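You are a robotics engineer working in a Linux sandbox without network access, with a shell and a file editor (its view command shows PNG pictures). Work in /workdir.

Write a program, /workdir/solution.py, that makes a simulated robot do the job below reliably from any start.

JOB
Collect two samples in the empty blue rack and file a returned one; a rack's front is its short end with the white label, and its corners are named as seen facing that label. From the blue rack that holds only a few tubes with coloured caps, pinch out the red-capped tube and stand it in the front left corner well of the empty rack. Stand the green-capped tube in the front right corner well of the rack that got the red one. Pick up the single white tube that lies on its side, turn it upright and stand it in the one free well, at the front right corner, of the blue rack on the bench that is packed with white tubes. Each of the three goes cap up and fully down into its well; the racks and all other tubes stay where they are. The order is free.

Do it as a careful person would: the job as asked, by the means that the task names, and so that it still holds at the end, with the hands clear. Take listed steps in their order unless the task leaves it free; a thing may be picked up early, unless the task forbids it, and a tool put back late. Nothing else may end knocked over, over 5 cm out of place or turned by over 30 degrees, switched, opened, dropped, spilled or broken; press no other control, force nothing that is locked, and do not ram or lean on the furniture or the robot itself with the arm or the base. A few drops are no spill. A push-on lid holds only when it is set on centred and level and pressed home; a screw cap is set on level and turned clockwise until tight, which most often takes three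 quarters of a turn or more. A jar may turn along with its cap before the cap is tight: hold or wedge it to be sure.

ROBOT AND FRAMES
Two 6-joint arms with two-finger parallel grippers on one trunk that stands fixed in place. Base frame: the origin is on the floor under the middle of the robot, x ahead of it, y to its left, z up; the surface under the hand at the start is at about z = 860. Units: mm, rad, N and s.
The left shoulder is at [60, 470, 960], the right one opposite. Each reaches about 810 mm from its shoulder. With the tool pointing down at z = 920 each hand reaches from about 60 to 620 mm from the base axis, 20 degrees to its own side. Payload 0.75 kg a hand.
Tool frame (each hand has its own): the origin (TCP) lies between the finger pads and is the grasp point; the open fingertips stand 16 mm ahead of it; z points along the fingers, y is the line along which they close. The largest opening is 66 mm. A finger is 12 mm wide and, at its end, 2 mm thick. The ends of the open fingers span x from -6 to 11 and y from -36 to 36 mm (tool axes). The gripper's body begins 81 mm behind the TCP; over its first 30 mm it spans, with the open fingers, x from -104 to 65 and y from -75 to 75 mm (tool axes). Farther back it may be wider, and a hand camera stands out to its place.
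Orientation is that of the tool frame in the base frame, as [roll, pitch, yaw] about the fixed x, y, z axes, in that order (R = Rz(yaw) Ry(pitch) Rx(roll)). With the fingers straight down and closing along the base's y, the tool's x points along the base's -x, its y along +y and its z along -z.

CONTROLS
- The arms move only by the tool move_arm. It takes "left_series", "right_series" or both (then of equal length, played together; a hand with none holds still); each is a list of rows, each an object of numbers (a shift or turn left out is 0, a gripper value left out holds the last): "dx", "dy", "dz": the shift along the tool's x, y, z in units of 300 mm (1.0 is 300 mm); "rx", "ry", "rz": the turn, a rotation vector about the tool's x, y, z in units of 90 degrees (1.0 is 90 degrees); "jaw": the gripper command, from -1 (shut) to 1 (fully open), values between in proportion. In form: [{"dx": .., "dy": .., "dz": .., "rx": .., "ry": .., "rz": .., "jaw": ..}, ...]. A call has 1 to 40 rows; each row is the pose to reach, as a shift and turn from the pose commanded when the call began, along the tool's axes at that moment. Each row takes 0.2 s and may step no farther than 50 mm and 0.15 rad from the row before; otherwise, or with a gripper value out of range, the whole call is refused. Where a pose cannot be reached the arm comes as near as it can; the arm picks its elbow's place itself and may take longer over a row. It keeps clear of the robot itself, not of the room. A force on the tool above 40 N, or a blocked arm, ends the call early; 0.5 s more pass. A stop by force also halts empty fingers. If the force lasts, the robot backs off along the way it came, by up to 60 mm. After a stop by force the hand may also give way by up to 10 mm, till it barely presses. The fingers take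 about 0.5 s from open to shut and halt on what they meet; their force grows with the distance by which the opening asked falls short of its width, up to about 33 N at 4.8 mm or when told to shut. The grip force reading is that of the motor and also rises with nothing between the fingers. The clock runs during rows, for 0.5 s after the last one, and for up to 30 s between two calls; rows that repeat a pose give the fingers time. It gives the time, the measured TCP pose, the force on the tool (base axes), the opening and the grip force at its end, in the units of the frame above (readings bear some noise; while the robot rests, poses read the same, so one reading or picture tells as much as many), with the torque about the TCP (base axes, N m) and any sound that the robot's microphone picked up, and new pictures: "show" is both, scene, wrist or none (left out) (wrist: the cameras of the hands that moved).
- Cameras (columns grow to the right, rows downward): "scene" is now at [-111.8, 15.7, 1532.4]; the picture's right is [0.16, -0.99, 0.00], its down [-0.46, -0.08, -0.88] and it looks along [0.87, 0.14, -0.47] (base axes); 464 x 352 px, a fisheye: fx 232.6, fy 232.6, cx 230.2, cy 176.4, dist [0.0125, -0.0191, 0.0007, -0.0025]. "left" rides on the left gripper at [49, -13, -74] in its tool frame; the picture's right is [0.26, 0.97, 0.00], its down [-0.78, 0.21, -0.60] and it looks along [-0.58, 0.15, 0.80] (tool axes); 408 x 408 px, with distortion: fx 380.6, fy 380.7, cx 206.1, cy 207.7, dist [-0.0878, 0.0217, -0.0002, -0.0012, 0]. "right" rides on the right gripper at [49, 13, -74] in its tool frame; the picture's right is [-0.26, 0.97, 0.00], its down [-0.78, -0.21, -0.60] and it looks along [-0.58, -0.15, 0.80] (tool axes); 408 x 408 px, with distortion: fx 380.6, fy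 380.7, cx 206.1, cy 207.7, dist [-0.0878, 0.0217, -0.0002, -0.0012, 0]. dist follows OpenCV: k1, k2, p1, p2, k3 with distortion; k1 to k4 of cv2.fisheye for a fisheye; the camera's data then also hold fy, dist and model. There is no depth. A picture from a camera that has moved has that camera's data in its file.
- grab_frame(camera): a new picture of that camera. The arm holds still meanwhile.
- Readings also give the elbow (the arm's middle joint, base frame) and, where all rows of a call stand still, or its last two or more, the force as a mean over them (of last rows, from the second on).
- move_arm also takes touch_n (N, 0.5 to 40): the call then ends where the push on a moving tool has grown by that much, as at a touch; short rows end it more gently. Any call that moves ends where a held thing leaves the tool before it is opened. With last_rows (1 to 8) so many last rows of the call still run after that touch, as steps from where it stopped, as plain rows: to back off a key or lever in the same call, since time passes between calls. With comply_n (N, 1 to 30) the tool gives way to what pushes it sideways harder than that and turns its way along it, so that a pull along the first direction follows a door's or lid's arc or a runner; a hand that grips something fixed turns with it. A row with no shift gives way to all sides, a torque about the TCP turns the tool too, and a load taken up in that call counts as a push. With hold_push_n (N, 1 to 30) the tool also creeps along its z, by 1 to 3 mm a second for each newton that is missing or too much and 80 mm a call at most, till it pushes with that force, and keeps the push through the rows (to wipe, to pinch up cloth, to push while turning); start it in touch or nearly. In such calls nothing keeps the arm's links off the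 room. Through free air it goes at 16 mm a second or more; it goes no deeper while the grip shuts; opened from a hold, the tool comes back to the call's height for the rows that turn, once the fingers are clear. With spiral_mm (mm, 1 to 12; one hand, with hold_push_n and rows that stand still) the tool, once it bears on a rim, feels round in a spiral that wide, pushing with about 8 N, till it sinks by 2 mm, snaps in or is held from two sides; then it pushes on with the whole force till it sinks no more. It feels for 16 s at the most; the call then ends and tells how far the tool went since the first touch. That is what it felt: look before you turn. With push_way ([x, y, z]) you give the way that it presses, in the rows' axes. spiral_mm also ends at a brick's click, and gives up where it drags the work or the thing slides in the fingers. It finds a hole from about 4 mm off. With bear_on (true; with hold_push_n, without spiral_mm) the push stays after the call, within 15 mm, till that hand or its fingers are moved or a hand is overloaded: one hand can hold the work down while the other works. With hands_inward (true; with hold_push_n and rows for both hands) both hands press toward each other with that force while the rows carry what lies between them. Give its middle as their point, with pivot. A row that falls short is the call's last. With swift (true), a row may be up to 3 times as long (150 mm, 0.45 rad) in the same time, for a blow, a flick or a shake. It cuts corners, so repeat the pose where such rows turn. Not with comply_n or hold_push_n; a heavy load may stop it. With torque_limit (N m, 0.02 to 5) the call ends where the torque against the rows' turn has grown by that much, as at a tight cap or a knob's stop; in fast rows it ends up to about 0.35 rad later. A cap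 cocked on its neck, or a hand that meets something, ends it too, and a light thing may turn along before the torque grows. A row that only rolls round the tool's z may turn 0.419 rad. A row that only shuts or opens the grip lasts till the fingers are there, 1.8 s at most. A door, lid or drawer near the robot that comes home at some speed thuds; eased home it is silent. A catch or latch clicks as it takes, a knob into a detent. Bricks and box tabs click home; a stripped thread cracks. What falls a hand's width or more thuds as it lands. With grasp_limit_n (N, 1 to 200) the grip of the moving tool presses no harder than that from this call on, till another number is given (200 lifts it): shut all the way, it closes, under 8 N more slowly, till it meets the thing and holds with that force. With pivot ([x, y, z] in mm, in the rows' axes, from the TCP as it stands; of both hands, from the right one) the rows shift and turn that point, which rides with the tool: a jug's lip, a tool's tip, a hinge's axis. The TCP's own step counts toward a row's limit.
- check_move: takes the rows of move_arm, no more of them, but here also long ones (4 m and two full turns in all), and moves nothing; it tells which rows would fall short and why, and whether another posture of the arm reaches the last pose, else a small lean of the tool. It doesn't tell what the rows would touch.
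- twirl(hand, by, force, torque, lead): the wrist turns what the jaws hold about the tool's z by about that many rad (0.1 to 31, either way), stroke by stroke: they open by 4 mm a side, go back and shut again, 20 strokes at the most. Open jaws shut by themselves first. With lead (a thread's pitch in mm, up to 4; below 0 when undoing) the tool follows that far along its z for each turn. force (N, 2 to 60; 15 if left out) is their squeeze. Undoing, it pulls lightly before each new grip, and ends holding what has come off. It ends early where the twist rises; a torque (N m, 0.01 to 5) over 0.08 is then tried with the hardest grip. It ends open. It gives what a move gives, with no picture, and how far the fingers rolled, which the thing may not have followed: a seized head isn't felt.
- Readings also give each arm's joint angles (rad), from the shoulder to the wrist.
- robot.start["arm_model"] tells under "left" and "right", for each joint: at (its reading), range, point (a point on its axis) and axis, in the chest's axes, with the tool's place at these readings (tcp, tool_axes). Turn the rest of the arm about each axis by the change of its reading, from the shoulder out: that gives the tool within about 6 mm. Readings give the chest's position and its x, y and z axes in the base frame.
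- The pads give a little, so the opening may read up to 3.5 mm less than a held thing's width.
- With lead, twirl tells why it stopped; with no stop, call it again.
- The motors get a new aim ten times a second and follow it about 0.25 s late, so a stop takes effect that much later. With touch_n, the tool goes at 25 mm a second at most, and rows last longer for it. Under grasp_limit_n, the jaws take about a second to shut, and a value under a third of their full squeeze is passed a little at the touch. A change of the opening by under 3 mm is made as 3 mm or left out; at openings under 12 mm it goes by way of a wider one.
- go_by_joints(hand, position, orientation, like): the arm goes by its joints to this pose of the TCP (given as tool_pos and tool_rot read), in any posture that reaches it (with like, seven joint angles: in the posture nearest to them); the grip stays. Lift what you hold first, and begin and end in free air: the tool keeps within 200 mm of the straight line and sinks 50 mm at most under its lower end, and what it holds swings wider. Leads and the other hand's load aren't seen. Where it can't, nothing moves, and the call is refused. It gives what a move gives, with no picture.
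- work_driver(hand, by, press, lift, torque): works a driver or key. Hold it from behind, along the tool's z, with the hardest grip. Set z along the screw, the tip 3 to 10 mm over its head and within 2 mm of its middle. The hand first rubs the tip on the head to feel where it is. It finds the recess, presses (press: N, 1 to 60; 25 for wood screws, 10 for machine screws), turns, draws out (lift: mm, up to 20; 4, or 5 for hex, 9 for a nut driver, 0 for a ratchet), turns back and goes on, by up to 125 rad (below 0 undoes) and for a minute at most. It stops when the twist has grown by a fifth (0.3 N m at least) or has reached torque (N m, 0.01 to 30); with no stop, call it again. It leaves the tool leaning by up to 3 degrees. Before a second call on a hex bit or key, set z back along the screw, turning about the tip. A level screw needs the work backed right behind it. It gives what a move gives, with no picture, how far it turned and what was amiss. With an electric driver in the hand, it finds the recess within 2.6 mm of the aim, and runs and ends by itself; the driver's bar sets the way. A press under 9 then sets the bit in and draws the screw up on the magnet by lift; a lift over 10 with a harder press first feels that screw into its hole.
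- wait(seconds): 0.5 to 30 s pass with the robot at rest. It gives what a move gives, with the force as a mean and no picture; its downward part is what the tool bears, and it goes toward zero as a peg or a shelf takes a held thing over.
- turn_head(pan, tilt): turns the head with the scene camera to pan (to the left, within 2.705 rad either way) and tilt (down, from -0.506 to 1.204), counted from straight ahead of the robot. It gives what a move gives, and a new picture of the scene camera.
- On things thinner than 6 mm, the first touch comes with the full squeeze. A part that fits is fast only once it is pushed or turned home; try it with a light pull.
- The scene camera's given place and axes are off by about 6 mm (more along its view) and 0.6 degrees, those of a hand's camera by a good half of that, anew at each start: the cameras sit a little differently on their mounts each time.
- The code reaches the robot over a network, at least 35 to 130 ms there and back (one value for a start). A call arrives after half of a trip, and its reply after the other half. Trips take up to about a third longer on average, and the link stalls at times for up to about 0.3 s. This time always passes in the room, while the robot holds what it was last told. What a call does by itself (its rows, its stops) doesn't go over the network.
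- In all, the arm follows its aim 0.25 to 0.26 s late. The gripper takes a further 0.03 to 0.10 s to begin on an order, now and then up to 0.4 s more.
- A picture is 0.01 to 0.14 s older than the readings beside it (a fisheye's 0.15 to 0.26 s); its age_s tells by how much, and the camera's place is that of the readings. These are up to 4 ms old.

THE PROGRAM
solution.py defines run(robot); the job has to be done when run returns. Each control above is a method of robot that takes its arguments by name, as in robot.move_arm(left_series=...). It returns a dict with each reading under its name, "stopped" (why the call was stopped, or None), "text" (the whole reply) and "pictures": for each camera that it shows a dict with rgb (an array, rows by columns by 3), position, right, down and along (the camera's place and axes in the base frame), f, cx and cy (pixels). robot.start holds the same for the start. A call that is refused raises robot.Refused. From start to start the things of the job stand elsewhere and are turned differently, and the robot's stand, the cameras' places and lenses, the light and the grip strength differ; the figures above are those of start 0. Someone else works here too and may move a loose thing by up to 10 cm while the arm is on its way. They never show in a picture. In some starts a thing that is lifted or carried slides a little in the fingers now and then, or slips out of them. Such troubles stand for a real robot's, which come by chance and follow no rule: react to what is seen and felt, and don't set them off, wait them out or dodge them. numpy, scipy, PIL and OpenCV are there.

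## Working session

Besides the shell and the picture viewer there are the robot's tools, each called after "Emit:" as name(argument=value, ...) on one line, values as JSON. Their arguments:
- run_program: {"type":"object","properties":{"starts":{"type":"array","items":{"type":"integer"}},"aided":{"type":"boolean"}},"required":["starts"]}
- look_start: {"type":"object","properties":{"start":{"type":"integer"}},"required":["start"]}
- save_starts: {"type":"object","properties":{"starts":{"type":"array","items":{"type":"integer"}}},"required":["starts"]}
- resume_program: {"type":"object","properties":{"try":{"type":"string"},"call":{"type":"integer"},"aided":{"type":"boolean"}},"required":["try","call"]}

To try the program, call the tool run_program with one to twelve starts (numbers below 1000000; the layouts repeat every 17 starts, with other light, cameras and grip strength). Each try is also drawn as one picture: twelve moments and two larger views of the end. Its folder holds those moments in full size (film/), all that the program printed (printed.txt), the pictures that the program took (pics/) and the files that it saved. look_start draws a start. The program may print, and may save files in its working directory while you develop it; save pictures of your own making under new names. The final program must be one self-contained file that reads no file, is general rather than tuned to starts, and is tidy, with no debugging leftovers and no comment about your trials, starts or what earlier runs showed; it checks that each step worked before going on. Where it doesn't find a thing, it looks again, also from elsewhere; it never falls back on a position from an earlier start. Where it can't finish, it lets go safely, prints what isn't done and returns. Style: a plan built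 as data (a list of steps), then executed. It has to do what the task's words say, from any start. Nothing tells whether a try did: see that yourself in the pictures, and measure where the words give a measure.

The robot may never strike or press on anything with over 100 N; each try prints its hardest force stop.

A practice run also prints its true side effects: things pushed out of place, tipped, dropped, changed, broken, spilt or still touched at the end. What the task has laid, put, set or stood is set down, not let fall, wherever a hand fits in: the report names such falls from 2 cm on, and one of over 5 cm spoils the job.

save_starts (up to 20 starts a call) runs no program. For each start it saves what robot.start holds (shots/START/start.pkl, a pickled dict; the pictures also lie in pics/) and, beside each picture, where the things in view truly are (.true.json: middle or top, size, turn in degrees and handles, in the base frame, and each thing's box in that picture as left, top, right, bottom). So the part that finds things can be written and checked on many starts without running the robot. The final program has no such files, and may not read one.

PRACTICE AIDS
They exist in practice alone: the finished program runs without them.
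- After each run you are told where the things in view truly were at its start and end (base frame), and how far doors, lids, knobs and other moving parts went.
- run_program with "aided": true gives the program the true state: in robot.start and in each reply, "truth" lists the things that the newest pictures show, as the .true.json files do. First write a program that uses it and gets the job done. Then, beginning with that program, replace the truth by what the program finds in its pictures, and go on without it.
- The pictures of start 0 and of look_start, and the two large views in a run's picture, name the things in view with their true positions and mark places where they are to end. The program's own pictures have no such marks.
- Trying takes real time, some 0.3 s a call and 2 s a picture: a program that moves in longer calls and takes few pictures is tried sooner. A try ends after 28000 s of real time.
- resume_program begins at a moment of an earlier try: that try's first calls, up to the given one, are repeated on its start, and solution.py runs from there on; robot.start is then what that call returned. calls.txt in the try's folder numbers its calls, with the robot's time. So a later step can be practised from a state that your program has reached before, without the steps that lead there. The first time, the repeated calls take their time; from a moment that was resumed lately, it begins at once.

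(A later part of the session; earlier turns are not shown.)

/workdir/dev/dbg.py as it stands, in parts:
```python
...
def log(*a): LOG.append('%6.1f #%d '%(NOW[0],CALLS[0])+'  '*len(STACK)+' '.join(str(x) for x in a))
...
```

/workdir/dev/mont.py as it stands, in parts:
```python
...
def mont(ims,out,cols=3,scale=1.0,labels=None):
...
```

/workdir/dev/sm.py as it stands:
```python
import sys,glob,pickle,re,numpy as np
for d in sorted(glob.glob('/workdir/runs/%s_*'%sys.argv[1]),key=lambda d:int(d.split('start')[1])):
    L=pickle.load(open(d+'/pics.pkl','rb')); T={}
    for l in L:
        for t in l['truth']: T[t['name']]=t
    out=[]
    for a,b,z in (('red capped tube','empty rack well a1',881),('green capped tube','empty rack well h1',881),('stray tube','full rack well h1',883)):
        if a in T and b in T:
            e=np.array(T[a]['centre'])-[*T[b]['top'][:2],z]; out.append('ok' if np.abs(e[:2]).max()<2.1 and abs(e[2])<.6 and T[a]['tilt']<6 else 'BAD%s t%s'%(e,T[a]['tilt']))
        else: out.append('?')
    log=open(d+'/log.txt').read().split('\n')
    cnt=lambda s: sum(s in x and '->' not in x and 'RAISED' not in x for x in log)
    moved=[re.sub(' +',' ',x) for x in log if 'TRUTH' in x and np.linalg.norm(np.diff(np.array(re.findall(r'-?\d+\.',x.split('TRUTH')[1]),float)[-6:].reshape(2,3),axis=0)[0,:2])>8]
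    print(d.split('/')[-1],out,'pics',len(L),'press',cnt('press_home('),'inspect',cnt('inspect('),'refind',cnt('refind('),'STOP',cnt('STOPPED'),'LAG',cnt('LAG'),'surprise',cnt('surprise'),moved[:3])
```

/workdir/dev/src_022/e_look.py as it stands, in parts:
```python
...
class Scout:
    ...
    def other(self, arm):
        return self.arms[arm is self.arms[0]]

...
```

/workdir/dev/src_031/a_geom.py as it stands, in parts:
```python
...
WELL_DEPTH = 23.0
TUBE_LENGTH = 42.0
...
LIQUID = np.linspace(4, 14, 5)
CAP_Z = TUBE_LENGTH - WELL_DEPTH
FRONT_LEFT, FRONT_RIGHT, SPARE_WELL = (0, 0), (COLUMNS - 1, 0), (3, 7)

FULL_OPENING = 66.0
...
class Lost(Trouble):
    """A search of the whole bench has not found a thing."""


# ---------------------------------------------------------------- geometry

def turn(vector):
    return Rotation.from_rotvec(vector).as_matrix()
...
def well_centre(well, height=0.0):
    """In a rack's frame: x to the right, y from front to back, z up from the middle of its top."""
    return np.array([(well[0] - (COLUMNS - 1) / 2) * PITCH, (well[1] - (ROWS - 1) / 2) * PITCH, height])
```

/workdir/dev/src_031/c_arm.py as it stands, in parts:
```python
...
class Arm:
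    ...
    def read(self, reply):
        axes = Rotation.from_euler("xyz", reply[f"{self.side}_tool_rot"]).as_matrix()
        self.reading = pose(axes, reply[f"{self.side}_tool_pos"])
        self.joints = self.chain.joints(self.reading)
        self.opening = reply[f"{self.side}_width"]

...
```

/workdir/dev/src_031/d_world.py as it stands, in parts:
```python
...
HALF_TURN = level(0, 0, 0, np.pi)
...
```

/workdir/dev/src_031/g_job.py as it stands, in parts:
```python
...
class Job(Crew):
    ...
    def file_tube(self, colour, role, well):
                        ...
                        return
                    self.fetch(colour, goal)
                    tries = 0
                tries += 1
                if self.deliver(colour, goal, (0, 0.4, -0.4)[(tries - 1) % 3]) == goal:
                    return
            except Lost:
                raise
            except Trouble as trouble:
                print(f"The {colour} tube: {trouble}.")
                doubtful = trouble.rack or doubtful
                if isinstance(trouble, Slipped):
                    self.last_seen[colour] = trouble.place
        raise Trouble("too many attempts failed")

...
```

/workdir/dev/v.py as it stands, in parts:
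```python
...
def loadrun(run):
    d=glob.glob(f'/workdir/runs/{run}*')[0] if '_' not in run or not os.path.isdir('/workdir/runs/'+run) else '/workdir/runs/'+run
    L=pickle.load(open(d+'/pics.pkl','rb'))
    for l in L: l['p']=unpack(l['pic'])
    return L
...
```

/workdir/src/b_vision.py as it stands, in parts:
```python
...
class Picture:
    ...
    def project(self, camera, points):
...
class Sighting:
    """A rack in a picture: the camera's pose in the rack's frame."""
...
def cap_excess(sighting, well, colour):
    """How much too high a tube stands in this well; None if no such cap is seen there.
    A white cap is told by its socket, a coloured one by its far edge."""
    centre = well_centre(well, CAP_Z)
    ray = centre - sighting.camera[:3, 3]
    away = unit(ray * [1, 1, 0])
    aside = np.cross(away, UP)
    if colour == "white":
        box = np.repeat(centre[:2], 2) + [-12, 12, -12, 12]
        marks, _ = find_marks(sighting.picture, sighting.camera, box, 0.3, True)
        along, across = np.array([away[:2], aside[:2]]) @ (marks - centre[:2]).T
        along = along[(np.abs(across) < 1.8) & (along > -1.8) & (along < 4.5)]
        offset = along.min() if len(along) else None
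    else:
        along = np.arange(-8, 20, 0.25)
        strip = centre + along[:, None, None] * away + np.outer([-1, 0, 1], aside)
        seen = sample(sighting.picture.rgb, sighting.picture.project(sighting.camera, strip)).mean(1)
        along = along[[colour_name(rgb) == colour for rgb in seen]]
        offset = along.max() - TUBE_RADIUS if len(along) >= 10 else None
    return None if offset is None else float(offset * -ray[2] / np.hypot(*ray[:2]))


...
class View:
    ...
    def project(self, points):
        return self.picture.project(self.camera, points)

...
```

```bash
cd /workdir; python3 dev/sm.py 034; cat dev/t47.py; grep -n -E "insert|measure\(|measure |descend|gauge|track_rack|surprise|fit_mount" runs/034_start63/log.txt | cut -c1-260 | head -120
```

```text
034_start61 ['ok', 'ok', 'ok'] pics 61 press 0 inspect 1 refind 0 STOP 0 LAG 0 surprise 0 []
034_start62 ['ok', 'ok', 'ok'] pics 58 press 0 inspect 1 refind 0 STOP 0 LAG 0 surprise 0 []
034_start63 ['ok', 'ok', 'ok'] pics 80 press 0 inspect 1 refind 0 STOP 0 LAG 0 surprise 0 []
034_start64 ['ok', 'ok', 'ok'] pics 62 press 0 inspect 1 refind 0 STOP 0 LAG 0 surprise 0 []
034_start65 ['ok', 'ok', 'ok'] pics 68 press 0 inspect 2 refind 0 STOP 0 LAG 0 surprise 0 [' 246.6 #159 TRUTH stray tube [410. 179. 864.] -> [465. 186. 864.]', ' 264.9 #170 TRUTH stray tube [465. 186. 864.] -> [491. 190. 864.]']
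034_start66 ['ok', 'ok', 'ok'] pics 59 press 0 inspect 1 refind 0 STOP 0 LAG 0 surprise 0 []
034_start67 ['ok', 'ok', 'ok'] pics 58 press 0 inspect 1 refind 0 STOP 0 LAG 0 surprise 0 []
034_start71 ['ok', 'ok', 'ok'] pics 71 press 0 inspect 1 refind 0 STOP 0 LAG 3 surprise 0 []
034_start72 ['ok', 'ok', 'ok'] pics 64 press 0 inspect 1 refind 0 STOP 0 LAG 0 surprise 0 []
034_start73 ['ok', 'ok', 'ok'] pics 65 press 0 inspect 2 refind 0 STOP 0 LAG 0 surprise 0 []
034_start74 ['ok', 'ok', 'ok'] pics 58 press 0 inspect 1 refind 0 STOP 0 LAG 0 surprise 0 []
034_start75 ['ok', 'ok', 'ok'] pics 74 press 1 inspect 1 refind 0 STOP 0 LAG 0 surprise 0 []
import glob,re,numpy as np
rows=[]
for f in sorted(glob.glob('/workdir/runs/02[789]_*/log.txt')+glob.glob('/workdir/runs/03*_*/log.txt')):
    for line in open(f):
        if 'descend' in line and ' -2:' in line and ' 5:' in line:
            st={}
            for m in re.finditer(r' (-?\d+):(-?[\d.]+),(-?[\d.]+),(-?[\d.]+)',line): st.setdefault(int(m[1]),tuple(map(float,m.groups()[1:])))
            rows.append(('BLOCKED' in line,f.split('/')[-2],st))
print(len(rows),sum(r[0] for r in rows))
for b,n,st in rows:
    if b: print(n,*[f'{k}:{st[k][0]},{st[k][1]}' for k in st])
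ok=np.array([st[2] for b,n,st in rows if not b]); bad=np.array([st[2] for b,n,st in rows if b])
for t in (0.6,0.7,0.8,0.9,1.0,1.2):
    print(t,(np.hypot(*ok[:,:2].T)>t).sum(),len(ok),(np.hypot(*bad[:,:2].T)>t).sum(),len(bad))
for k in (8,5,2,-2,-6):
    a=np.array([st[k] for b,n,st in rows if not b]); print(k,a.mean(0).round(2),a.std(0).round(2))
1:   9.5 #7 fit_mount -> (P([ 45.7 -11.  -72.6] z[-0.58  0.16  0.8 ]),0.89)
2:  19.5 #14 fit_mount -> (P([ 49.5  11.5 -75.1] z[-0.57 -0.15  0.8 ]),0.92)
44:  96.0 #50     descend 19:0.3,-1.3,0.0 13:-0.2,0.1,-1.4 Fz5 
45: 101.6 #56     descend 7:0.0,-0.4,0.7 2:0.2,-0.3,0.7 -4:0.6,0.6,2.0 -4:-0.1,0.4,-0.5 -9:-0.3,0.3,0.1 Fz6 
51: 108.9 #61   insert(,right,rack1,(0,0),0)
55: 121.1 #65     gauge(,right,rack1,{})
56: 124.4 #67       track_rack S(pic23 n52 m0.0) [0.  1.3 0.6 1.4 1.6 2.2]
57: 124.4 #67       measure (pic22,pic23) q [0.86 0.86] foot [-0.3  0.1  0.1] cap [ 0.5 -0.1  0. ]
58: 124.4 #67     gauge -> P([19.8  0.1 44. ] z[-0.51 -0.01 -0.86])
59: 132.0 #74     descend 34:-0.4,-0.4,-0.7 28:0.6,-0.4,-0.0 23:0.6,0.1,-1.0 17:1.0,0.5,0.5 12:-0.3,0.4,-0.3 Fz7 
60: 132.0 #74     gauge(,right,rack1,{})
61: 133.7 #76       measure (pic24,pic25) q [0.97 0.86] foot [-0.1 -0.   0.4] cap [ 0.1 -0.   0.4]
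62: 133.7 #76     gauge -> P([19.7 -0.  43.5] z[-0.51 -0.   -0.86])
63: 138.1 #81     descend 8:0.7,-0.6,0.8 5:0.7,0.2,0.7 2:-0.2,0.8,-0.3 -2:1.1,1.2,2.8 -2:2.5,1.7,2.6 Fz12 BLOCKED
64: 138.1 #81   insert RAISED Trouble("the tube landed on the well's rim")
68: 140.9 #83   insert(,right,rack1,(0,0),0.40)
72: 144.1 #86     gauge(,right,rack1,{})
73: 147.1 #88       track_rack S(pic28 n58 m0.0) [0.2 1.2 0.6 3.5 0.9 2.5]
74: 147.1 #88       measure (pic27,pic28) q [0.97 0.91] foot [ 1.  -0.1  0.1] cap [-0.1  0.   0.1]
75: 147.1 #88     gauge -> P([18.9 -0.1 44.1] z[-0.49  0.   -0.87])
76: 154.5 #95     descend 34:-0.8,-0.8,0.1 28:1.2,-0.1,0.1 23:0.1,0.4,0.3 17:-0.7,0.8,0.7 12:-0.1,-0.8,-0.8 Fz7 
77: 154.5 #95     gauge(,right,rack1,{})
78: 156.2 #97       measure (pic29,pic30) q [0.94 0.86] foot [ 0.  -0.1  0.2] cap [ 0.  -0.1  0.2]
79: 156.2 #97     gauge -> P([18.8 -0.1 43.9] z[-0.49  0.   -0.87])
80: 160.4 #102     descend 8:1.0,-1.0,0.4 5:0.6,-0.3,0.2 2:0.9,0.7,0.5 -2:1.4,0.6,2.8 -2:3.1,1.3,2.6 Fz14 BLOCKED
81: 160.4 #102   insert RAISED Trouble("the tube landed on the well's rim")
87: 163.2 #104   insert(,right,rack1,(0,0),-0.40)
91: 173.8 #108     gauge(,right,rack1,{})
92: 177.1 #110       track_rack S(pic33 n55 m0.0) [0.3 1.5 0.6 3.6 1.8 1.7]
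93: 177.1 #110       measure (pic32,pic33) q [0.89 0.89] foot [ 2.  -0.3 -1.1] cap [-0.5  0.  -1.1]
94: 177.1 #110     gauge -> P([17.6 -0.3 45.8] z[-0.44  0.01 -0.9 ])
95: 184.3 #117     descend 34:-0.3,0.4,0.6 28:-0.8,0.8,-1.3 23:-0.5,0.6,-0.4 17:1.3,0.4,0.1 12:0.3,0.8,-0.6 Fz7 
96: 184.3 #117     gauge(,right,rack1,{})
97: 185.9 #119       measure (pic34,pic35) q [0.83 0.8 ] foot [-0.8 -0.2  1.2] cap [-0.  -0.   1.2]
98: 185.9 #119     gauge -> P([17.7 -0.2 44.4] z[-0.45  0.01 -0.89])
99: 191.2 #125     descend 8:0.1,-0.5,2.0 8:0.5,0.7,-0.7 5:-0.5,1.2,-0.1 2:-0.5,1.3,-0.0 -2:1.2,1.3,2.7 -2:2.3,1.8,2.8 Fz10 BLOCKED
100: 191.2 #125   insert RAISED Trouble("the tube landed on the well's rim")
103: 194.0 #127   insert(,right,rack1,(0,0),0)
107: 197.3 #130     gauge(,right,rack1,{})
108: 200.4 #132       track_rack S(pic38 n45 m0.0) [-0.2  1.4  0.5  2.5  3.4  0.4]
109: 200.4 #132       measure (pic37,pic38) q [0.97 1.  ] foot [ 0.2 -0.2 -0.1] cap [ 0.2 -0.  -0.1]
110: 200.4 #132     gauge -> P([17.6 -0.2 45.1] z[-0.45  0.   -0.89])
111: 207.8 #139     descend 34:-0.5,1.1,-0.0 28:-1.2,0.3,0.3 23:0.7,0.5,-0.4 17:1.0,0.5,-0.3 12:0.8,0.4,0.5 Fz7 
112: 207.8 #139     gauge(,right,rack1,{})
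113: 209.4 #141       measure (pic39,pic40) q [0.94 0.77] foot [-0.1 -0.1  0.5] cap [ 0.  -0.   0.5]
114: 209.4 #141     gauge -> P([17.5 -0.1 44.5] z[-0.46  0.   -0.89])
115: 213.7 #146     descend 8:0.4,0.6,0.2 5:-0.2,-0.4,0.1 2:-0.2,-0.9,-0.9 -2:-0.1,-0.7,0.3 -6:0.2,-0.5,0.3 Fz7 
117: 217.6 #150     descend -11:0.9,-0.2,0.8 -16:0.7,0.2,-0.1 -22:0.5,0.7,0.1 Fz7 
126: 238.0 #163     descend 19:-0.7,0.3,-2.8 13:-0.3,0.7,2.0 13:0.3,0.7,1.6 Fz7 
127: 242.8 #168     descend 7:-0.3,0.8,0.5 2:0.2,0.7,0.1 -4:0.8,0.7,0.5 -9:0.4,0.6,-0.1 Fz6 
134: 249.7 #173   insert(,right,rack1,(7,0),0)
138: 258.2 #176     gauge(,right,rack1,{})
139: 261.1 #178       track_rack S(pic47 n46 m0.0) [-0.8  0.   0.6  0.3  1.8  2.9]
140: 261.1 #178       measure (pic46,pic47) q [0.8 1. ] foot [ 0.2  0.  -1.1] cap [-0.1  0.1 -1.1]
141: 261.1 #178     gauge -> P([17.1  0.  46.2] z[-0.37  0.   -0.93])
142: 268.4 #185     descend 34:0.7,-0.4,-0.2 28:0.5,0.9,1.1 23:-0.6,1.1,0.8 17:-0.9,1.3,-1.6 12:-0.8,1.3,0.3 Fz7 
143: 268.4 #185     gauge(,right,rack1,{})
144: 270.0 #187       measure (pic48,pic49) q [1.   0.94] foot [-0.1  0.   1.1] cap [-0.   0.1  1.1]
145: 270.0 #187     gauge -> P([16.8  0.  45.1] z[-0.38  0.   -0.93])
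146: 274.7 #192     descend 8:0.3,-0.4,0.4 5:0.8,0.5,-0.1 2:-0.6,0.7,-0.4 -2:0.4,1.2,2.7 -2:1.7,1.9,2.5 Fz12 BLOCKED
147: 274.7 #192   insert RAISED Trouble("the tube landed on the well's rim")
150: 277.4 #194   insert(,right,rack1,(7,0),0.40)
154: 280.7 #197     gauge(,right,rack1,{})
155: 283.4 #199       measure (pic51,pic52) q [0.83 0.86] foot [-0.5  0.1 -0.3] cap [ 0.1  0.  -0.3]
156: 283.4 #199     gauge -> P([17.5  0.1 45.5] z[-0.39 -0.   -0.92])
157: 293.2 #209     descend 34:0.5,0.0,0.3 28:0.1,-0.1,1.3 23:-0.1,0.1,2.3 23:-0.3,0.2,0.3 17:0.3,0.3,2.4 17:-0.4,0.3,-0.3 12:0.9,0.0,3.2 12:0.1,0.1,-0.3 Fz6 
158: 293.2 #209     gauge(,right,rack1,{})
159: 294.8 #211       measure (pic53,pic54) q [0.89 0.89] foot [-0.7  0.5  0.4] cap [0.1 0.  0.3]
160: 294.8 #211     gauge -> P([18.   0.5 44.9] z[-0.41 -0.01 -0.91])
161: 301.1 #218     descend 8:-0.0,-0.3,2.1 8:0.1,-0.3,1.7 5:0.5,0.1,2.0 5:1.2,0.1,1.6 2:0.7,0.2,1.2 -2:1.2,1.6,2.2 -2:1.6,1.7,2.1 Fz15 BLOCKED
162: 301.1 #218   insert RAISED Trouble("the tube landed on the well's rim")
165: 303.8 #220   insert(,right,rack1,(7,0),-0.40)
169: 313.0 #224     gauge(,right,rack1,{})
170: 315.9 #226       measure (pic56,pic57) q [0.83 0.89] foot [ 0.  -0.1 -0.3] cap [-0.3 -0.  -0.3]
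171: 315.9 #226     gauge -> P([18.  -0.1 45.4] z[-0.4   0.   -0.91])
172: 323.3 #233     descend 34:-0.1,0.0,0.8 28:1.3,0.5,0.4 23:0.7,0.7,0.6 17:0.6,0.8,0.1 12:-0.1,1.0,-0.3 Fz6 
173: 323.3 #233     gauge(,right,rack1,{})
174: 324.9 #235       measure (pic58,pic59) q [1.   0.86] foot [-0.4  0.   0.6] cap [-0.   0.1  0.6]
175: 324.9 #235     gauge -> P([18.   0.  44.6] z[-0.41  0.   -0.91])
177: 329.3 #240     descend 8:0.5,0.7,0.3 5:-0.4,0.7,-0.7 2:-0.2,0.8,0.0 -2:-0.7,0.6,0.8 -6:0.0,0.8,-0.1 Fz6 
178: 330.1 #241     track_rack S(pic60 n73 m0.0) [ 0.4 -0.9  0.1 -1.2 -0.3 -0.4]
180: 333.1 #244     descend -11:-0.2,1.1,0.1 -16:-0.5,1.0,1.1 -22:-0.3,1.1,-0.6 Fz6 
193: 370.1 #262     measure (pic66) q [0.86] foot [-0.   0.4 -0.2] cap [ 0.  -0.1 -0.2]
194: 373.7 #265     descend 37:-0.8,0.3,0.6 29:0.6,0.2,1.1 22:1.0,0.2,-0.9 Fz7 
195: 374.5 #266     measure (pic67) q [0.86] foot [-0.   0.   0.5] cap [ 0.  -0.1  0.5]
196: 377.5 #269     descend 16:1.3,0.8,-0.4 11:0.5,0.4,1.0 6:1.0,-0.3,1.2 Fz6 
197: 379.2 #271     descend 2:0.7,-0.6,-1.3 0:0.5,-0.2,-0.2 Fz6 
205: 400.5 #283     measure (pic68,pic69,pic70) q [0.93 0.9  0.9 ] foot [-1.   0.1 -0.9] cap [-1.   0.1 -0.9]
212: 417.9 #292   insert(,right,rack2P,(7,0),0)
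216: 427.7 #295     gauge(,right,rack2P,{})
217: 430.7 #297       measure (pic72,pic73) q [0.91 0.74] foot [ 0.8  0.3 -0.8] cap [-0.3 -0.  -0.8]
218: 430.7 #297     gauge -> P([13.5  0.3 48.4] z[-0.25 -0.01 -0.97])
219: 436.4 #302     descend 34:0.2,0.8,-0.4 28:-0.6,-0.6,-0.4 23:0.3,0.2,0.4 Fz8 
220: 436.4 #302     gauge(,right,rack2P,{})
221: 438.0 #304       measure (pic74,pic75) q [1.  0.6] foot [-0.3  0.   0.5] cap [0.2 0.  0.5]
222: 438.0 #304     gauge -> P([13.6  0.  47.9] z[-0.26 -0.   -0.97])
223: 444.4 #311     descend 17:0.1,-0.2,0.9 12:1.5,-0.1,0.3 8:0.4,-0.2,-1.1 5:-0.3,-0.1,-0.3 2:-0.4,-0.0,1.0 -2:-0.1,0.3,-0.0 -6:-0.4,0.2,-0.3 Fz8 
224: 446.2 #313     descend -12:-0.1,0.2,0.5 Fz6 
```

```bash
cd /workdir; python3 dev/t47.py
```

```text
216 29
027_start8 8:0.7,-0.6 5:-1.1,0.1 2:-0.1,0.4 -2:1.2,0.0
028_start14 17:0.7,-1.1 12:0.5,-0.7 8:0.1,0.0 5:0.1,-1.2 2:0.2,-1.8 -2:0.8,-1.9 -6:3.6,-1.7
028_start16 8:0.6,-0.2 5:0.0,-0.2 2:0.5,-0.1 -2:0.9,0.5
028_start19 17:0.4,-0.8 12:0.9,-0.7 8:0.4,-0.5 5:-0.6,0.1 2:0.8,-0.6 -2:0.9,-1.2
028_start2 8:0.7,-1.0 5:-0.1,-1.8 2:0.4,-1.0 -2:1.1,-1.2
028_start2 17:0.2,0.0 12:0.4,0.2 8:-0.7,-0.1 5:-0.3,-1.1 2:0.2,-0.9 -2:2.2,-0.5
028_start4 8:-0.3,-0.4 5:0.7,-0.5 2:0.3,-0.6 -2:1.0,-0.2
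028_start4 8:0.5,-0.6 5:0.1,0.7 2:-0.0,0.8 -2:1.0,1.4
030_start1 8:-3.1,2.3 5:-3.2,1.0 2:-2.0,0.1 -2:-1.3,0.1 -6:1.3,0.1
030_start10 8:0.3,0.2 5:-0.1,0.3 2:0.3,0.4 -2:1.7,0.6
030_start12 8:-0.6,0.2 5:0.5,0.1 2:0.5,0.3 -2:1.8,0.8
032_start42 8:0.1,1.6 5:-0.1,1.3 2:0.9,0.0 -2:1.1,0.1
032_start51 8:-0.8,-0.2 5:0.4,0.1 2:1.4,0.0 -2:2.0,-0.6
033_start52 8:-0.4,-0.1 5:0.2,-0.4 2:-0.2,-0.4 -2:0.8,-0.7
033_start52 8:0.3,-0.4 5:-0.6,-0.3 2:0.4,-0.4 -2:1.2,-0.8
033_start52 8:-0.2,-0.2 5:0.9,-0.1 2:-0.3,0.0 -2:1.1,-0.5
033_start53 8:-0.3,0.2 5:-0.3,0.1 2:0.5,-0.1 -2:2.0,-0.0
033_start56 8:0.8,-0.1 5:0.9,-0.3 2:0.9,-0.3 -2:1.2,-0.6 -6:3.1,-1.8
033_start57 8:-0.6,-0.2 5:-0.2,-0.5 2:0.3,0.1 -2:2.4,-0.1
034_start63 8:0.7,-0.6 5:0.7,0.2 2:-0.2,0.8 -2:1.1,1.2
034_start63 8:1.0,-1.0 5:0.6,-0.3 2:0.9,0.7 -2:1.4,0.6
034_start63 8:0.1,-0.5 5:-0.5,1.2 2:-0.5,1.3 -2:1.2,1.3
034_start63 8:0.3,-0.4 5:0.8,0.5 2:-0.6,0.7 -2:0.4,1.2
034_start63 8:-0.0,-0.3 5:0.5,0.1 2:0.7,0.2 -2:1.2,1.6
034_start64 8:0.4,-0.4 5:-0.2,1.3 2:-0.3,1.6 -2:0.9,1.3
034_start66 8:-0.6,-0.9 5:-0.4,0.2 2:0.6,0.5 -2:2.7,0.3
034_start71 8:-0.1,0.3 5:0.0,1.2 2:0.4,-0.2 -2:1.0,0.2
034_start71 8:-0.0,0.2 5:0.4,0.9 2:0.5,0.2 -2:1.6,0.6
034_start73 8:0.7,-0.5 5:0.5,1.0 2:0.3,1.3 -2:1.8,1.2
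0.6 68 187 18 29
0.7 53 187 17 29
0.8 42 187 14 29
0.9 28 187 12 29
1.0 15 187 8 29
1.2 6 187 6 29
8 [ 0.19 -0.03  0.45] [0.52 0.47 0.7 ]
5 [ 0.15 -0.05  0.09] [0.47 0.44 0.63]
2 [ 0.11 -0.03  0.03] [0.44 0.43 0.62]
-2 [ 0.2  -0.05  0.21] [0.43 0.38 0.71]
-6 [ 0.24 -0.03  0.05] [0.47 0.42 0.66]
```

```bash
cd /workdir; grep -n -E "insert|measure |descend|gauge ->|seating|press_home|cap_excess|TRUTH|sight" runs/034_start75/log.txt | cut -c1-220 | sed -n 14,90p; grep -n LAG runs/034_start71/log.txt | cut -c1-200
```

```text
31:  72.8 #39   cap_excess(S(pic16 n95 m14.0),(0,11),white) -> None
32:  82.1 #42   sight(,left,rack2P,pic17) -> S(pic17 n89 m11.2)
34:  82.1 #42   cap_excess(S(pic17 n89 m11.2),(7,0),white) -> -0.18
35:  82.1 #42   cap_excess(S(pic17 n89 m11.2),(0,11),white) -> None
36:  85.8 #44   sight(,left,rack2P,pic18) -> S(pic18 n94 m14.0)
38:  85.8 #44   cap_excess(S(pic18 n94 m14.0),(7,0),white) -> -0.02
39:  85.8 #44   cap_excess(S(pic18 n94 m14.0),(0,11),white) -> None
44:  94.8 #50     descend 19:0.1,0.6,0.6 13:0.3,-1.0,0.5 Fz6 
45:  99.5 #55     descend 7:0.2,0.4,-0.2 2:0.1,-0.7,-0.4 -4:0.9,0.3,-1.0 -9:0.4,0.3,0.2 Fz6 
47: 100.9 #57     TRUTH red capped tube [471.  31. 881.] -> [471.  33. 889.]
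52: 106.7 #60   insert(,left,rack0,(0,0),0)
54: 113.7 #63       sight(,right,rack0,pic21) -> S(pic21 n77 m13.9)
57: 116.5 #65       measure (pic22,pic23) q [0.91 1.  ] foot [-0.3 -0.  -0.3] cap [-0.1 -0.  -0.3]
58: 116.5 #65     gauge -> P([20.9 -0.  44.6] z[-0.5  -0.   -0.87])
59: 124.0 #72     descend 34:0.0,1.0,-1.2 28:0.5,-1.6,-0.2 23:0.2,-1.0,-0.4 17:0.0,-0.1,-0.4 12:0.2,0.6,0.8 Fz7 
61: 125.7 #74       measure (pic24,pic25) q [1.   0.94] foot [0.1 0.1 0.2] cap [-0.1 -0.   0.2]
62: 125.7 #74     gauge -> P([20.8  0.1 44.5] z[-0.5  -0.   -0.87])
63: 130.1 #79     descend 8:0.4,-0.7,1.1 5:-0.2,-0.3,0.2 2:1.0,0.1,0.9 -2:0.2,0.5,-2.0 -6:0.4,0.4,0.5 Fz5 
64: 132.9 #83     TRUTH red capped tube [346.  69. 889.] -> [346.  69. 881.]
65: 133.8 #83     descend -11:0.5,0.6,0.3 -16:-0.1,0.6,0.8 -22:-0.1,0.8,-1.6 Fz6 
66: 137.7 #86   seating(,red,rack0,(0,0))
67: 144.6 #89     sight(,left,rack0,pic27) -> S(pic27 n77 m13.0)
68: 144.6 #89     cap_excess(S(pic27 n77 m13.0),(0,0),red) -> 0.78
69: 144.6 #89   seating -> 0.78
74: 157.8 #96     descend 19:0.7,-0.0,0.2 13:0.3,-0.6,0.8 Fz6 
75: 162.5 #101     descend 7:0.5,0.1,0.3 2:-0.2,0.1,-1.4 -4:0.3,0.5,1.2 -9:0.5,0.4,-1.2 Fz6 
77: 163.9 #103     TRUTH green capped tube [470. -32. 881.] -> [470. -30. 889.]
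82: 169.5 #106   insert(,right,rack0,(7,0),0)
84: 176.5 #109       sight(,left,rack0,pic30) -> S(pic30 n74 m7.0)
87: 179.5 #111       measure (pic31,pic32) q [0.77 0.94] foot [ 0.3 -0.2 -0.5] cap [-0.4 -0.  -0.5]
88: 179.5 #111     gauge -> P([19.9 -0.2 43.6] z[-0.48  0.   -0.88])
89: 187.0 #118     descend 34:-0.1,-0.5,-0.1 28:-0.4,-0.3,0.6 23:-0.1,-0.3,-1.8 17:0.4,-0.1,1.0 12:0.1,-0.2,1.0 Fz6 
91: 188.6 #120       measure (pic33,pic34) q [0.8  0.97] foot [-0.4 -0.1  0.6] cap [0.1 0.  0.6]
92: 188.6 #120     gauge -> P([20.  -0.1 42.9] z[-0.49  0.   -0.87])
93: 193.0 #125     descend 8:0.6,-0.1,0.5 5:0.2,-0.2,-0.2 2:0.5,-0.2,0.8 -2:0.0,-0.5,-1.0 -6:-0.1,-0.8,0.5 Fz5 
94: 195.7 #129     TRUTH green capped tube [289.  42. 887.] -> [289.  43. 882.]
95: 196.7 #129     descend -11:0.6,-0.4,0.3 -16:-0.3,-0.6,-0.5 -22:0.2,-0.6,-0.0 Fz6 
96: 200.6 #132   seating(,green,rack0,(7,0))
97: 208.6 #135     sight(,left,rack0,pic36) -> S(pic36 n76 m11.1)
98: 208.6 #135     cap_excess(S(pic36 n76 m11.1),(7,0),green) -> -1.17
99: 208.6 #135   seating -> -1.17
108: 245.2 #153     measure (pic44) q [0.86] foot [-0.   0.8  0.4] cap [0.  0.3 0.4]
109: 248.5 #156     descend 37:-1.0,0.7,1.7 29:0.0,0.2,-0.6 22:-0.6,0.6,0.3 Fz5 
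110: 249.3 #157     measure (pic45) q [0.9] foot [ 0.  -0.4 -0.2] cap [-0.  -0.2 -0.2]
111: 252.2 #160     descend 16:0.6,0.8,-0.5 11:0.9,0.8,0.4 6:1.1,0.3,-0.4 Fz6 
112: 253.8 #162     descend 2:0.5,0.2,0.5 0:-0.3,0.3,-0.6 Fz6 
120: 275.0 #174     measure (pic46,pic47,pic48) q [1. 1. 1.] foot [-0.1  0.2 -0.1] cap [-0.6  0.5 -0.1]
127: 290.1 #183   insert(,right,rack2P,(7,0),0)
129: 299.1 #186       sight(,left,rack2P,pic49) -> S(pic49 n87 m13.4)
132: 301.9 #188       measure (pic50,pic51) q [0.97 0.89] foot [ 1.  -0.4  0.7] cap [0.4 0.  0.7]
133: 301.9 #188     gauge -> P([12.6 -0.4 47.4] z[-0.26  0.01 -0.97])
134: 307.3 #193     descend 34:1.0,-1.5,1.2 28:0.6,-1.8,-1.3 23:0.5,-1.2,0.4 Fz7 
136: 308.9 #195       measure (pic52,pic53) q [0.94 0.77] foot [-0.  -0.2  0.6] cap [ 0.3 -0.   0.6]
137: 308.9 #195     gauge -> P([12.5 -0.2 46.9] z[-0.26  0.   -0.96])
138: 315.2 #202     descend 17:0.8,-0.3,0.4 12:-1.0,-0.6,-0.6 8:0.1,-0.5,-0.3 5:0.3,-0.3,0.6 2:-0.8,-0.3,-0.0 -2:0.1,-0.1,0.9 -6:0.9,-0.7,-0.5 Fz7 
140: 316.8 #204     descend -11:0.0,-0.9,0.7 Fz7 
141: 320.3 #207   seating(,white,rack2P,(7,0))
142: 322.5 #209     sight(,right,rack2P,pic55) -> S(pic55 n96 m14.6)
143: 322.5 #209     cap_excess(S(pic55 n96 m14.6),(7,0),white) -> -0.23
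144: 322.5 #209   seating -> -0.23
146: 322.5 #209 seating(,red,rack0,(0,0))
147: 326.4 #211   sight(,left,rack0,pic56) -> S(pic56 n76 m11.9)
148: 326.4 #211   cap_excess(S(pic56 n76 m11.9),(0,0),red) -> 1.23
149: 326.4 #211 seating -> 1.23
150: 326.4 #211 press_home(,rack0,(0,0))
151: 337.0 #221   descend 25:0.2,0.4,-0.2 19:0.1,0.4,0.3 14:-0.2,-0.1,0.4 10:-0.1,0.0,-0.1 7:0.5,0.5,-0.2 4:-0.5,0.8,-0.2 1:0.2,0.5,-0.3 Fz6 
152: 339.1 #223 seating(,red,rack0,(0,0))
153: 341.8 #225   sight(,left,rack0,pic58) -> S(pic58 n76 m12.0)
154: 341.8 #225   cap_excess(S(pic58 n76 m12.0),(0,0),red) -> 1.65
155: 341.8 #225 seating -> 1.65
159: 349.6 #231     descend 19:0.9,0.1,-0.1 13:-0.5,0.2,-1.1 Fz8 
160: 354.3 #236     descend 7:0.1,0.1,-0.2 2:-0.2,0.4,0.5 -4:0.1,0.5,-0.6 -9:0.2,0.4,0.1 Fz5 
162: 355.7 #238     TRUTH red capped tube [346.  69. 881.] -> [347.  69. 888.]
167: 361.5 #241   insert(,left,rack0,(0,0),0)
169: 365.9 #244       sight(,right,rack0,pic61) -> S(pic61 n77 m11.8)
172: 369.1 #246       measure (pic62,pic63) q [0.97 1.  ] foot [ 1.4  0.4 -0.6] cap [ 0.3  0.  -0.7]
173: 369.1 #246     gauge -> P([11.6  0.4 48.7] z[-0.23 -0.01 -0.97])
21:  75.0 #40   LAG left [  2.1  -2.1 -24.8]
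38:  94.2 #49   LAG left [  1.6  -0.4 -27.8]
56: 119.8 #68     LAG left [  2.6   1.3 -26.5]
```

```bash
cd /workdir; cat > dev/t54.py <<'E'
import glob,re,numpy as np,collections
d=collections.defaultdict(list)
for f in sorted(glob.glob('/workdir/runs/029_*/log.txt')+glob.glob('/workdir/runs/03*_*/log.txt')):
    for line in open(f):
        m=re.search(r'seating\(,(\w+),',line)
        if m: col=m[1]
        m=re.search(r'seating -> (-?[\d.]+)',line)
        if m: d[col].append((float(m[1]),f.split('/')[-2]))
for k,v in d.items():
    a=np.array([x for x,_ in v]); print(k,len(a),a.mean().round(2),a.std().round(2),np.sort(a)[[0,1,2,-5,-4,-3,-2,-1]],[x for x in v if x[0]>1.0])
E
python3 dev/t54.py; cat dev/lib.py; cat dev/v.py | head -40; grep -n -E "seating|insert|press" runs/034_start75/log.txt | tail -14
```

```text
red 95 0.39 1.39 [-1.54 -1.5  -1.49  3.95  3.97  4.3   5.73  6.16] [(3.95, '030_start1'), (4.3, '030_start1'), (6.16, '030_start1'), (5.73, '030_start1'), (3.61, '030_start1'), (3.97, '030_start1'), (3.68, '030_start1'), (2.96, '030_start1'), (2.68, '030_start1'), (2.27, '030_start1'), (1.22, '033_start58'), (1.23, '034_start75'), (1.65, '034_start75'), (1.19, '034_start75')]
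green 78 -0.47 0.66 [-1.77 -1.76 -1.76  0.39  0.58  0.58  0.64  0.84] []
white 43 -0.34 0.5 [-1.32 -1.13 -1.05  0.33  0.35  0.65  0.7   0.81] []
import importlib.util, numpy as np, sys, json, cv2, glob, os
_src=''.join(open(f).read() for f in sorted(glob.glob('/workdir/src/[a-y]_*.py')))
exec(_src)
np.set_printoptions(suppress=True,precision=2,linewidth=200)
def load(run,n):
    f=glob.glob(f'/workdir/runs/{run}/pics/{n:03d}_*.png')[0]; d=json.load(open(f[:-4]+'.json')); d['rgb']=cv2.imread(f)[...,::-1].copy()
    return Picture(d,None,66), camera_pose(d)
# usage: v.py RUN cols scale idx [t]   (t: crops of the traces)
import sys; A=sys.argv[1:]; sys.argv=sys.argv[:1]
exec(open('/workdir/dev/pk.py').read())
def loadrun(run):
    d=glob.glob(f'/workdir/runs/{run}*')[0] if '_' not in run or not os.path.isdir('/workdir/runs/'+run) else '/workdir/runs/'+run
    L=pickle.load(open(d+'/pics.pkl','rb'))
    for l in L: l['p']=unpack(l['pic'])
    return L
def crop(view,tube,size=130):
    px=tube_outline(view,tube)[0].reshape(-1,2); c=px.mean(0); half=max(22,np.abs(px-c).max()*1.3); k=size/2/half
    Mx=np.array([[k,0,size/2-k*c[0]],[0,k,size/2-k*c[1]]]); a=cv2.warpAffine(bgr(view.picture,0.8),Mx,(size,size),flags=cv2.INTER_CUBIC)
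    for w in px: cv2.circle(a,tuple(np.round((Mx@[*w,1])*8).astype(int)),5,(0,0,255),-1,cv2.LINE_AA,3)
    return a[::-1,::-1]
if A:
    L=loadrun(A[0]); ims=[];lab=[]
    for i in eval('np.r_['+A[3].replace('N',str(len(L)))+']'):
        l=L[i]; p=l['p']; a=bgr(p,0.8)
        if len(A)>4:
            for t in l['traces'][-int(A[4]):]:
                ims.append(crop(View(p,t['camera'],t['span']),t['tube'])); lab.append(f"{i} {l['tag'][:4]} {t['quality']:.2f}")
            continue
        for r in l['racks']:
            if r['camera'] is not None: draw_rack(a,p,r['camera'],h=19*r['packed'])
            else: draw_rack(a,p,r['prior'],(255,0,255),h=19*r['packed'])
        for t in l['traces']:
            for q in View(p,t['camera'],t['span']).ends(t['tube']): cv2.circle(a,tuple(np.round(q).astype(int)),2,(0,0,255),-1)
        ims.append(a[::-1,::-1]); lab.append(f"{i} {l['side'][0]} {l['tag']}")
    mont(ims,'/workdir/dev/m.png',int(A[1]),float(A[2]),lab)
141: 320.3 #207   seating(,white,rack2P,(7,0))
144: 322.5 #209   seating -> -0.23
146: 322.5 #209 seating(,red,rack0,(0,0))
149: 326.4 #211 seating -> 1.23
150: 326.4 #211 press_home(,rack0,(0,0))
152: 339.1 #223 seating(,red,rack0,(0,0))
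155: 341.8 #225 seating -> 1.65
167: 361.5 #241   insert(,left,rack0,(0,0),0)
178: 378.0 #255   insert RAISED Trouble('the tube has slid in the fingers')
181: 380.9 #257   insert(,left,rack0,(0,0),0.40)
196: 408.4 #283   seating(,red,rack0,(0,0))
199: 414.6 #286   seating -> 1.19
201: 414.6 #286 seating(,green,rack0,(7,0))
204: 417.3 #288 seating -> -1.14
```

```bash
cd /workdir; cat > dev/t55.py <<'E'
import sys; sys.argv=sys.argv[:1]
exec(open('/workdir/dev/v.py').read())
ims=[];lab=[]
def show(run,i,well):
    L=loadrun(run); l=L[i]; p=l['p']; r=[r for r in l['racks'] if r['camera'] is not None]
    r=min(r,key=lambda r:np.linalg.norm(r['camera'][:3,3])); cam=r['camera']
    best=None
    for c in (cam,HALF_TURN@cam):
        s=Sighting(p,c,99)
        for col in ('red','green'):
            e=cap_excess(s,well,col)
            if e is not None and (col=='red')==(well==(0,0)): best=(c,e,col)
    if best is None: return
    c,e,col=best; cen=well_centre(well,CAP_Z); ray=cen-c[:3,3]
    ang=np.linspace(0,6.28,24); ring=np.r_[cen+3.8*np.c_[np.cos(ang),np.sin(ang),0*ang]]
    px=p.project(c,ring); m=p.project(c,well_centre(well,12)); k=7; S=260
    Mx=np.array([[k,0,S/2-k*m[0]],[0,k,S/2-k*m[1]]]); a=cv2.warpAffine(bgr(p,0.8),Mx,(S,S),flags=cv2.INTER_CUBIC)
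    for w in px: cv2.circle(a,tuple(np.round((Mx@[*w,1])).astype(int)),1,(0,255,255),-1)
    ims.append(a[::-1,::-1]); lab.append('%s %d e%.1f k%.1f'%(run[-2:],i,e,-ray[2]/np.hypot(*ray[:2])))
for i in (27,56,58): show('034_start75',i,(0,0))
show('034_start75',36,(7,0))
for run in ('034_start74','034_start67'):
    L=loadrun(run); idx=[i for i,l in enumerate(L) if l['tag']=='seating']
    show(run,idx[0],(0,0)); show(run,idx[1],(7,0))
mont(ims,'/workdir/dev/m.png',4,1.0,lab)
E
python3 dev/t55.py; grep -n -E "seating|TRUTH|press|drop|DROP" runs/030_start1/log.txt | cut -c1-140 | head -60
```

```text
47:  98.5 #56     TRUTH red capped tube [470.  32. 881.] -> [470.  31. 889.]
53: 106.5 #60     DROPPING at [417.5  48.  934.6]
56: 109.9 #63 seating(,red,rack1,(0,0))
76: 164.7 #93 seating(,red,rack1,(0,0))
96: 220.5 #123 seating(,red,rack1,(0,0))
116: 276.4 #153 seating(,red,rack1,(0,0))
141: 407.2 #220 seating(,red,rack1,(0,0))
163: 530.3 #284     TRUTH empty rack well a1 [365.  35. 862.] -> [364.  32. 862.]
167: 531.1 #285 TRUTH empty tube rack [314.   6. 872.] -> [313.   3. 872.]
168: 534.4 #286 seating(,red,rack1,(0,0))
188: 587.9 #316 seating(,red,rack1,(0,0))
210: 637.6 #343 seating(,red,rack1,(0,0))
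227: 684.7 #368     TRUTH empty rack well h1 [309.  64. 862.] -> [308.  61. 862.]
231: 689.8 #371 seating(,red,rack1,(0,0))
236: 693.5 #373 seating -> 3.95
237: 693.5 #373 press_home(,rack1,(0,0))
240: 705.5 #384 seating(,red,rack1,(0,0))
243: 707.6 #386 seating -> 4.30
257: 748.3 #407 seating(,red,rack1,(0,0))
260: 751.9 #409 seating -> 6.16
261: 751.9 #409 press_home(,rack1,(0,0))
263: 764.4 #421 seating(,red,rack1,(0,0))
266: 766.6 #423 seating -> 5.73
277: 802.9 #442     TRUTH empty tube rack [313.   3. 872.] -> [313.   0. 873.]
281: 807.1 #444 seating(,red,rack1,(0,0))
286: 810.7 #446 seating -> 3.61
287: 810.7 #446 press_home(,rack1,(0,0))
290: 825.9 #461 seating(,red,rack1,(0,0))
293: 828.1 #463 seating -> 3.97
307: 868.1 #484 seating(,red,rack1,(0,0))
310: 871.7 #486 seating -> 3.68
311: 871.7 #486 press_home(,rack1,(0,0))
314: 883.6 #497 seating(,red,rack1,(0,0))
317: 885.8 #499 seating -> 2.96
328: 920.8 #517     TRUTH empty rack well a1 [364.  32. 862.] -> [364.  28. 862.]
329: 921.8 #518     TRUTH empty rack well h1 [308.  61. 862.] -> [309.  58. 862.]
333: 925.7 #520 seating(,red,rack1,(0,0))
336: 929.3 #522 seating -> 2.68
337: 929.3 #522 press_home(,rack1,(0,0))
339: 941.4 #533 seating(,red,rack1,(0,0))
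342: 943.6 #535 seating -> 2.27
355: 982.9 #558     TRUTH red capped tube [388.  34. 864.] -> [387.  41. 869.]
358: 984.7 #559     TRUTH empty rack well a1 [364.  28. 862.] -> [361.  30. 862.]
359: 984.7 #559     TRUTH empty rack well h1 [309.  58. 862.] -> [305.  58. 862.]
403:1072.2 #623     TRUTH red capped tube [361.  31. 887.] -> [361.  31. 883.]
405:1077.0 #626   seating(,red,rack1,(0,0))
408:1085.0 #629   seating -> 0.64
```

View /workdir/dev/m.png

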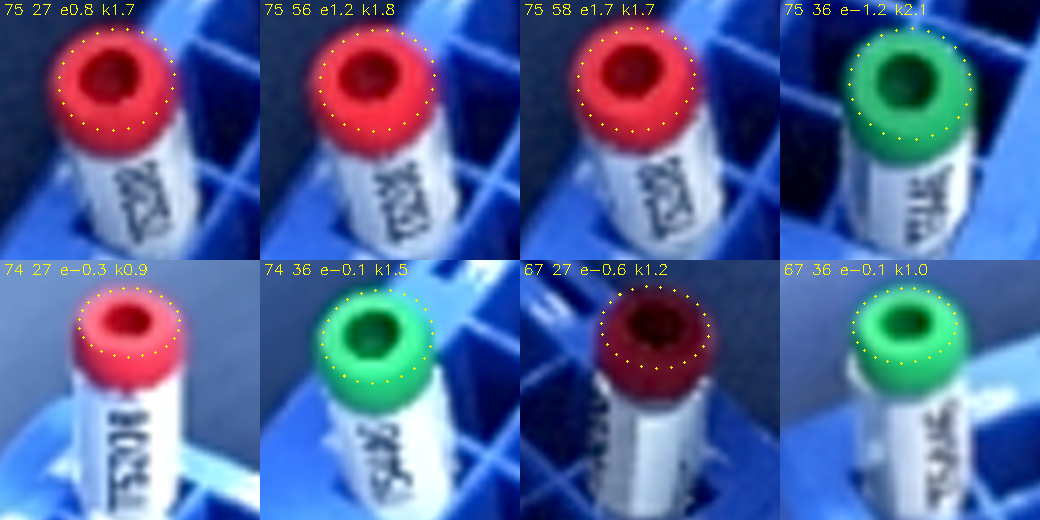

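```bash
cd /workdir; python3 - <<'E'
def sub(p,old,new):
    s=open(p).read(); assert s.count(old)==1,(p,old,s.count(old)); open(p,'w').write(s.replace(old,new))
sub('src/a_geom.py','CAP_Z = TUBE_LENGTH - WELL_DEPTH\n','CAP_Z = TUBE_LENGTH - WELL_DEPTH\nCAP_PLAY = 0.5\n')
sub('src/b_vision.py','''    """How much too high a tube stands in this well; None if no such cap is seen there.
    A white cap is told by its socket, a coloured one by its far edge."""''','''    """How much too high a tube stands in this well, allowing for its cap's sideways play; None if no such cap is
    seen there. A white cap is told by its socket, a coloured one by its far edge."""''')
sub('src/b_vision.py','float(offset * -ray[2] / np.hypot(*ray[:2]))','float((offset - CAP_PLAY) * -ray[2] / np.hypot(*ray[:2]))')
sub('src/a_geom.py','''    """A search of the whole bench has not found a thing."""
''','''    """A search of the whole bench has not found a thing."""


# A fit that breaks down on a useless picture is a setback like any other.
SETBACKS = (Trouble, ValueError, cv2.error)
''')
sub('src/g_job.py','''            except Trouble as trouble:
                print(f"The {colour} tube: {trouble}.")
                doubtful = trouble.rack or doubtful''','''            except SETBACKS as trouble:
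                print(f"The {colour} tube: {trouble}.")
                doubtful = getattr(trouble, "rack", None) or doubtful''')
sub('src/g_job.py','''        except Trouble as trouble:
            undone[step] = trouble
            with suppress(Trouble):''','''        except SETBACKS as trouble:
            undone[step] = trouble
            with suppress(*SETBACKS):''')
E
dev/mk.sh; wc -l solution.py; awk 'length>120' solution.py | wc -l; grep -n -i -E "debug|truth|start ?[0-9]|trial|open\(|pickle" solution.py; python3 -c "import solution; print('imports')"; cp solution.py dev/final_035.py; rm -rf dev/src_035; cp -r src dev/src_035
```

```text
1807 solution.py
0
343:            trial = sites[np.linalg.norm(sites, axis=1) <= reach]
348:                expected = np.c_[trial, np.ones(len(trial))] @ affine
350:                expected = cv2.perspectiveTransform(trial[None], warp)[0]
354:            members, indices = nearest[gaps < 1.2], trial[gaps < 1.2]
imports
```

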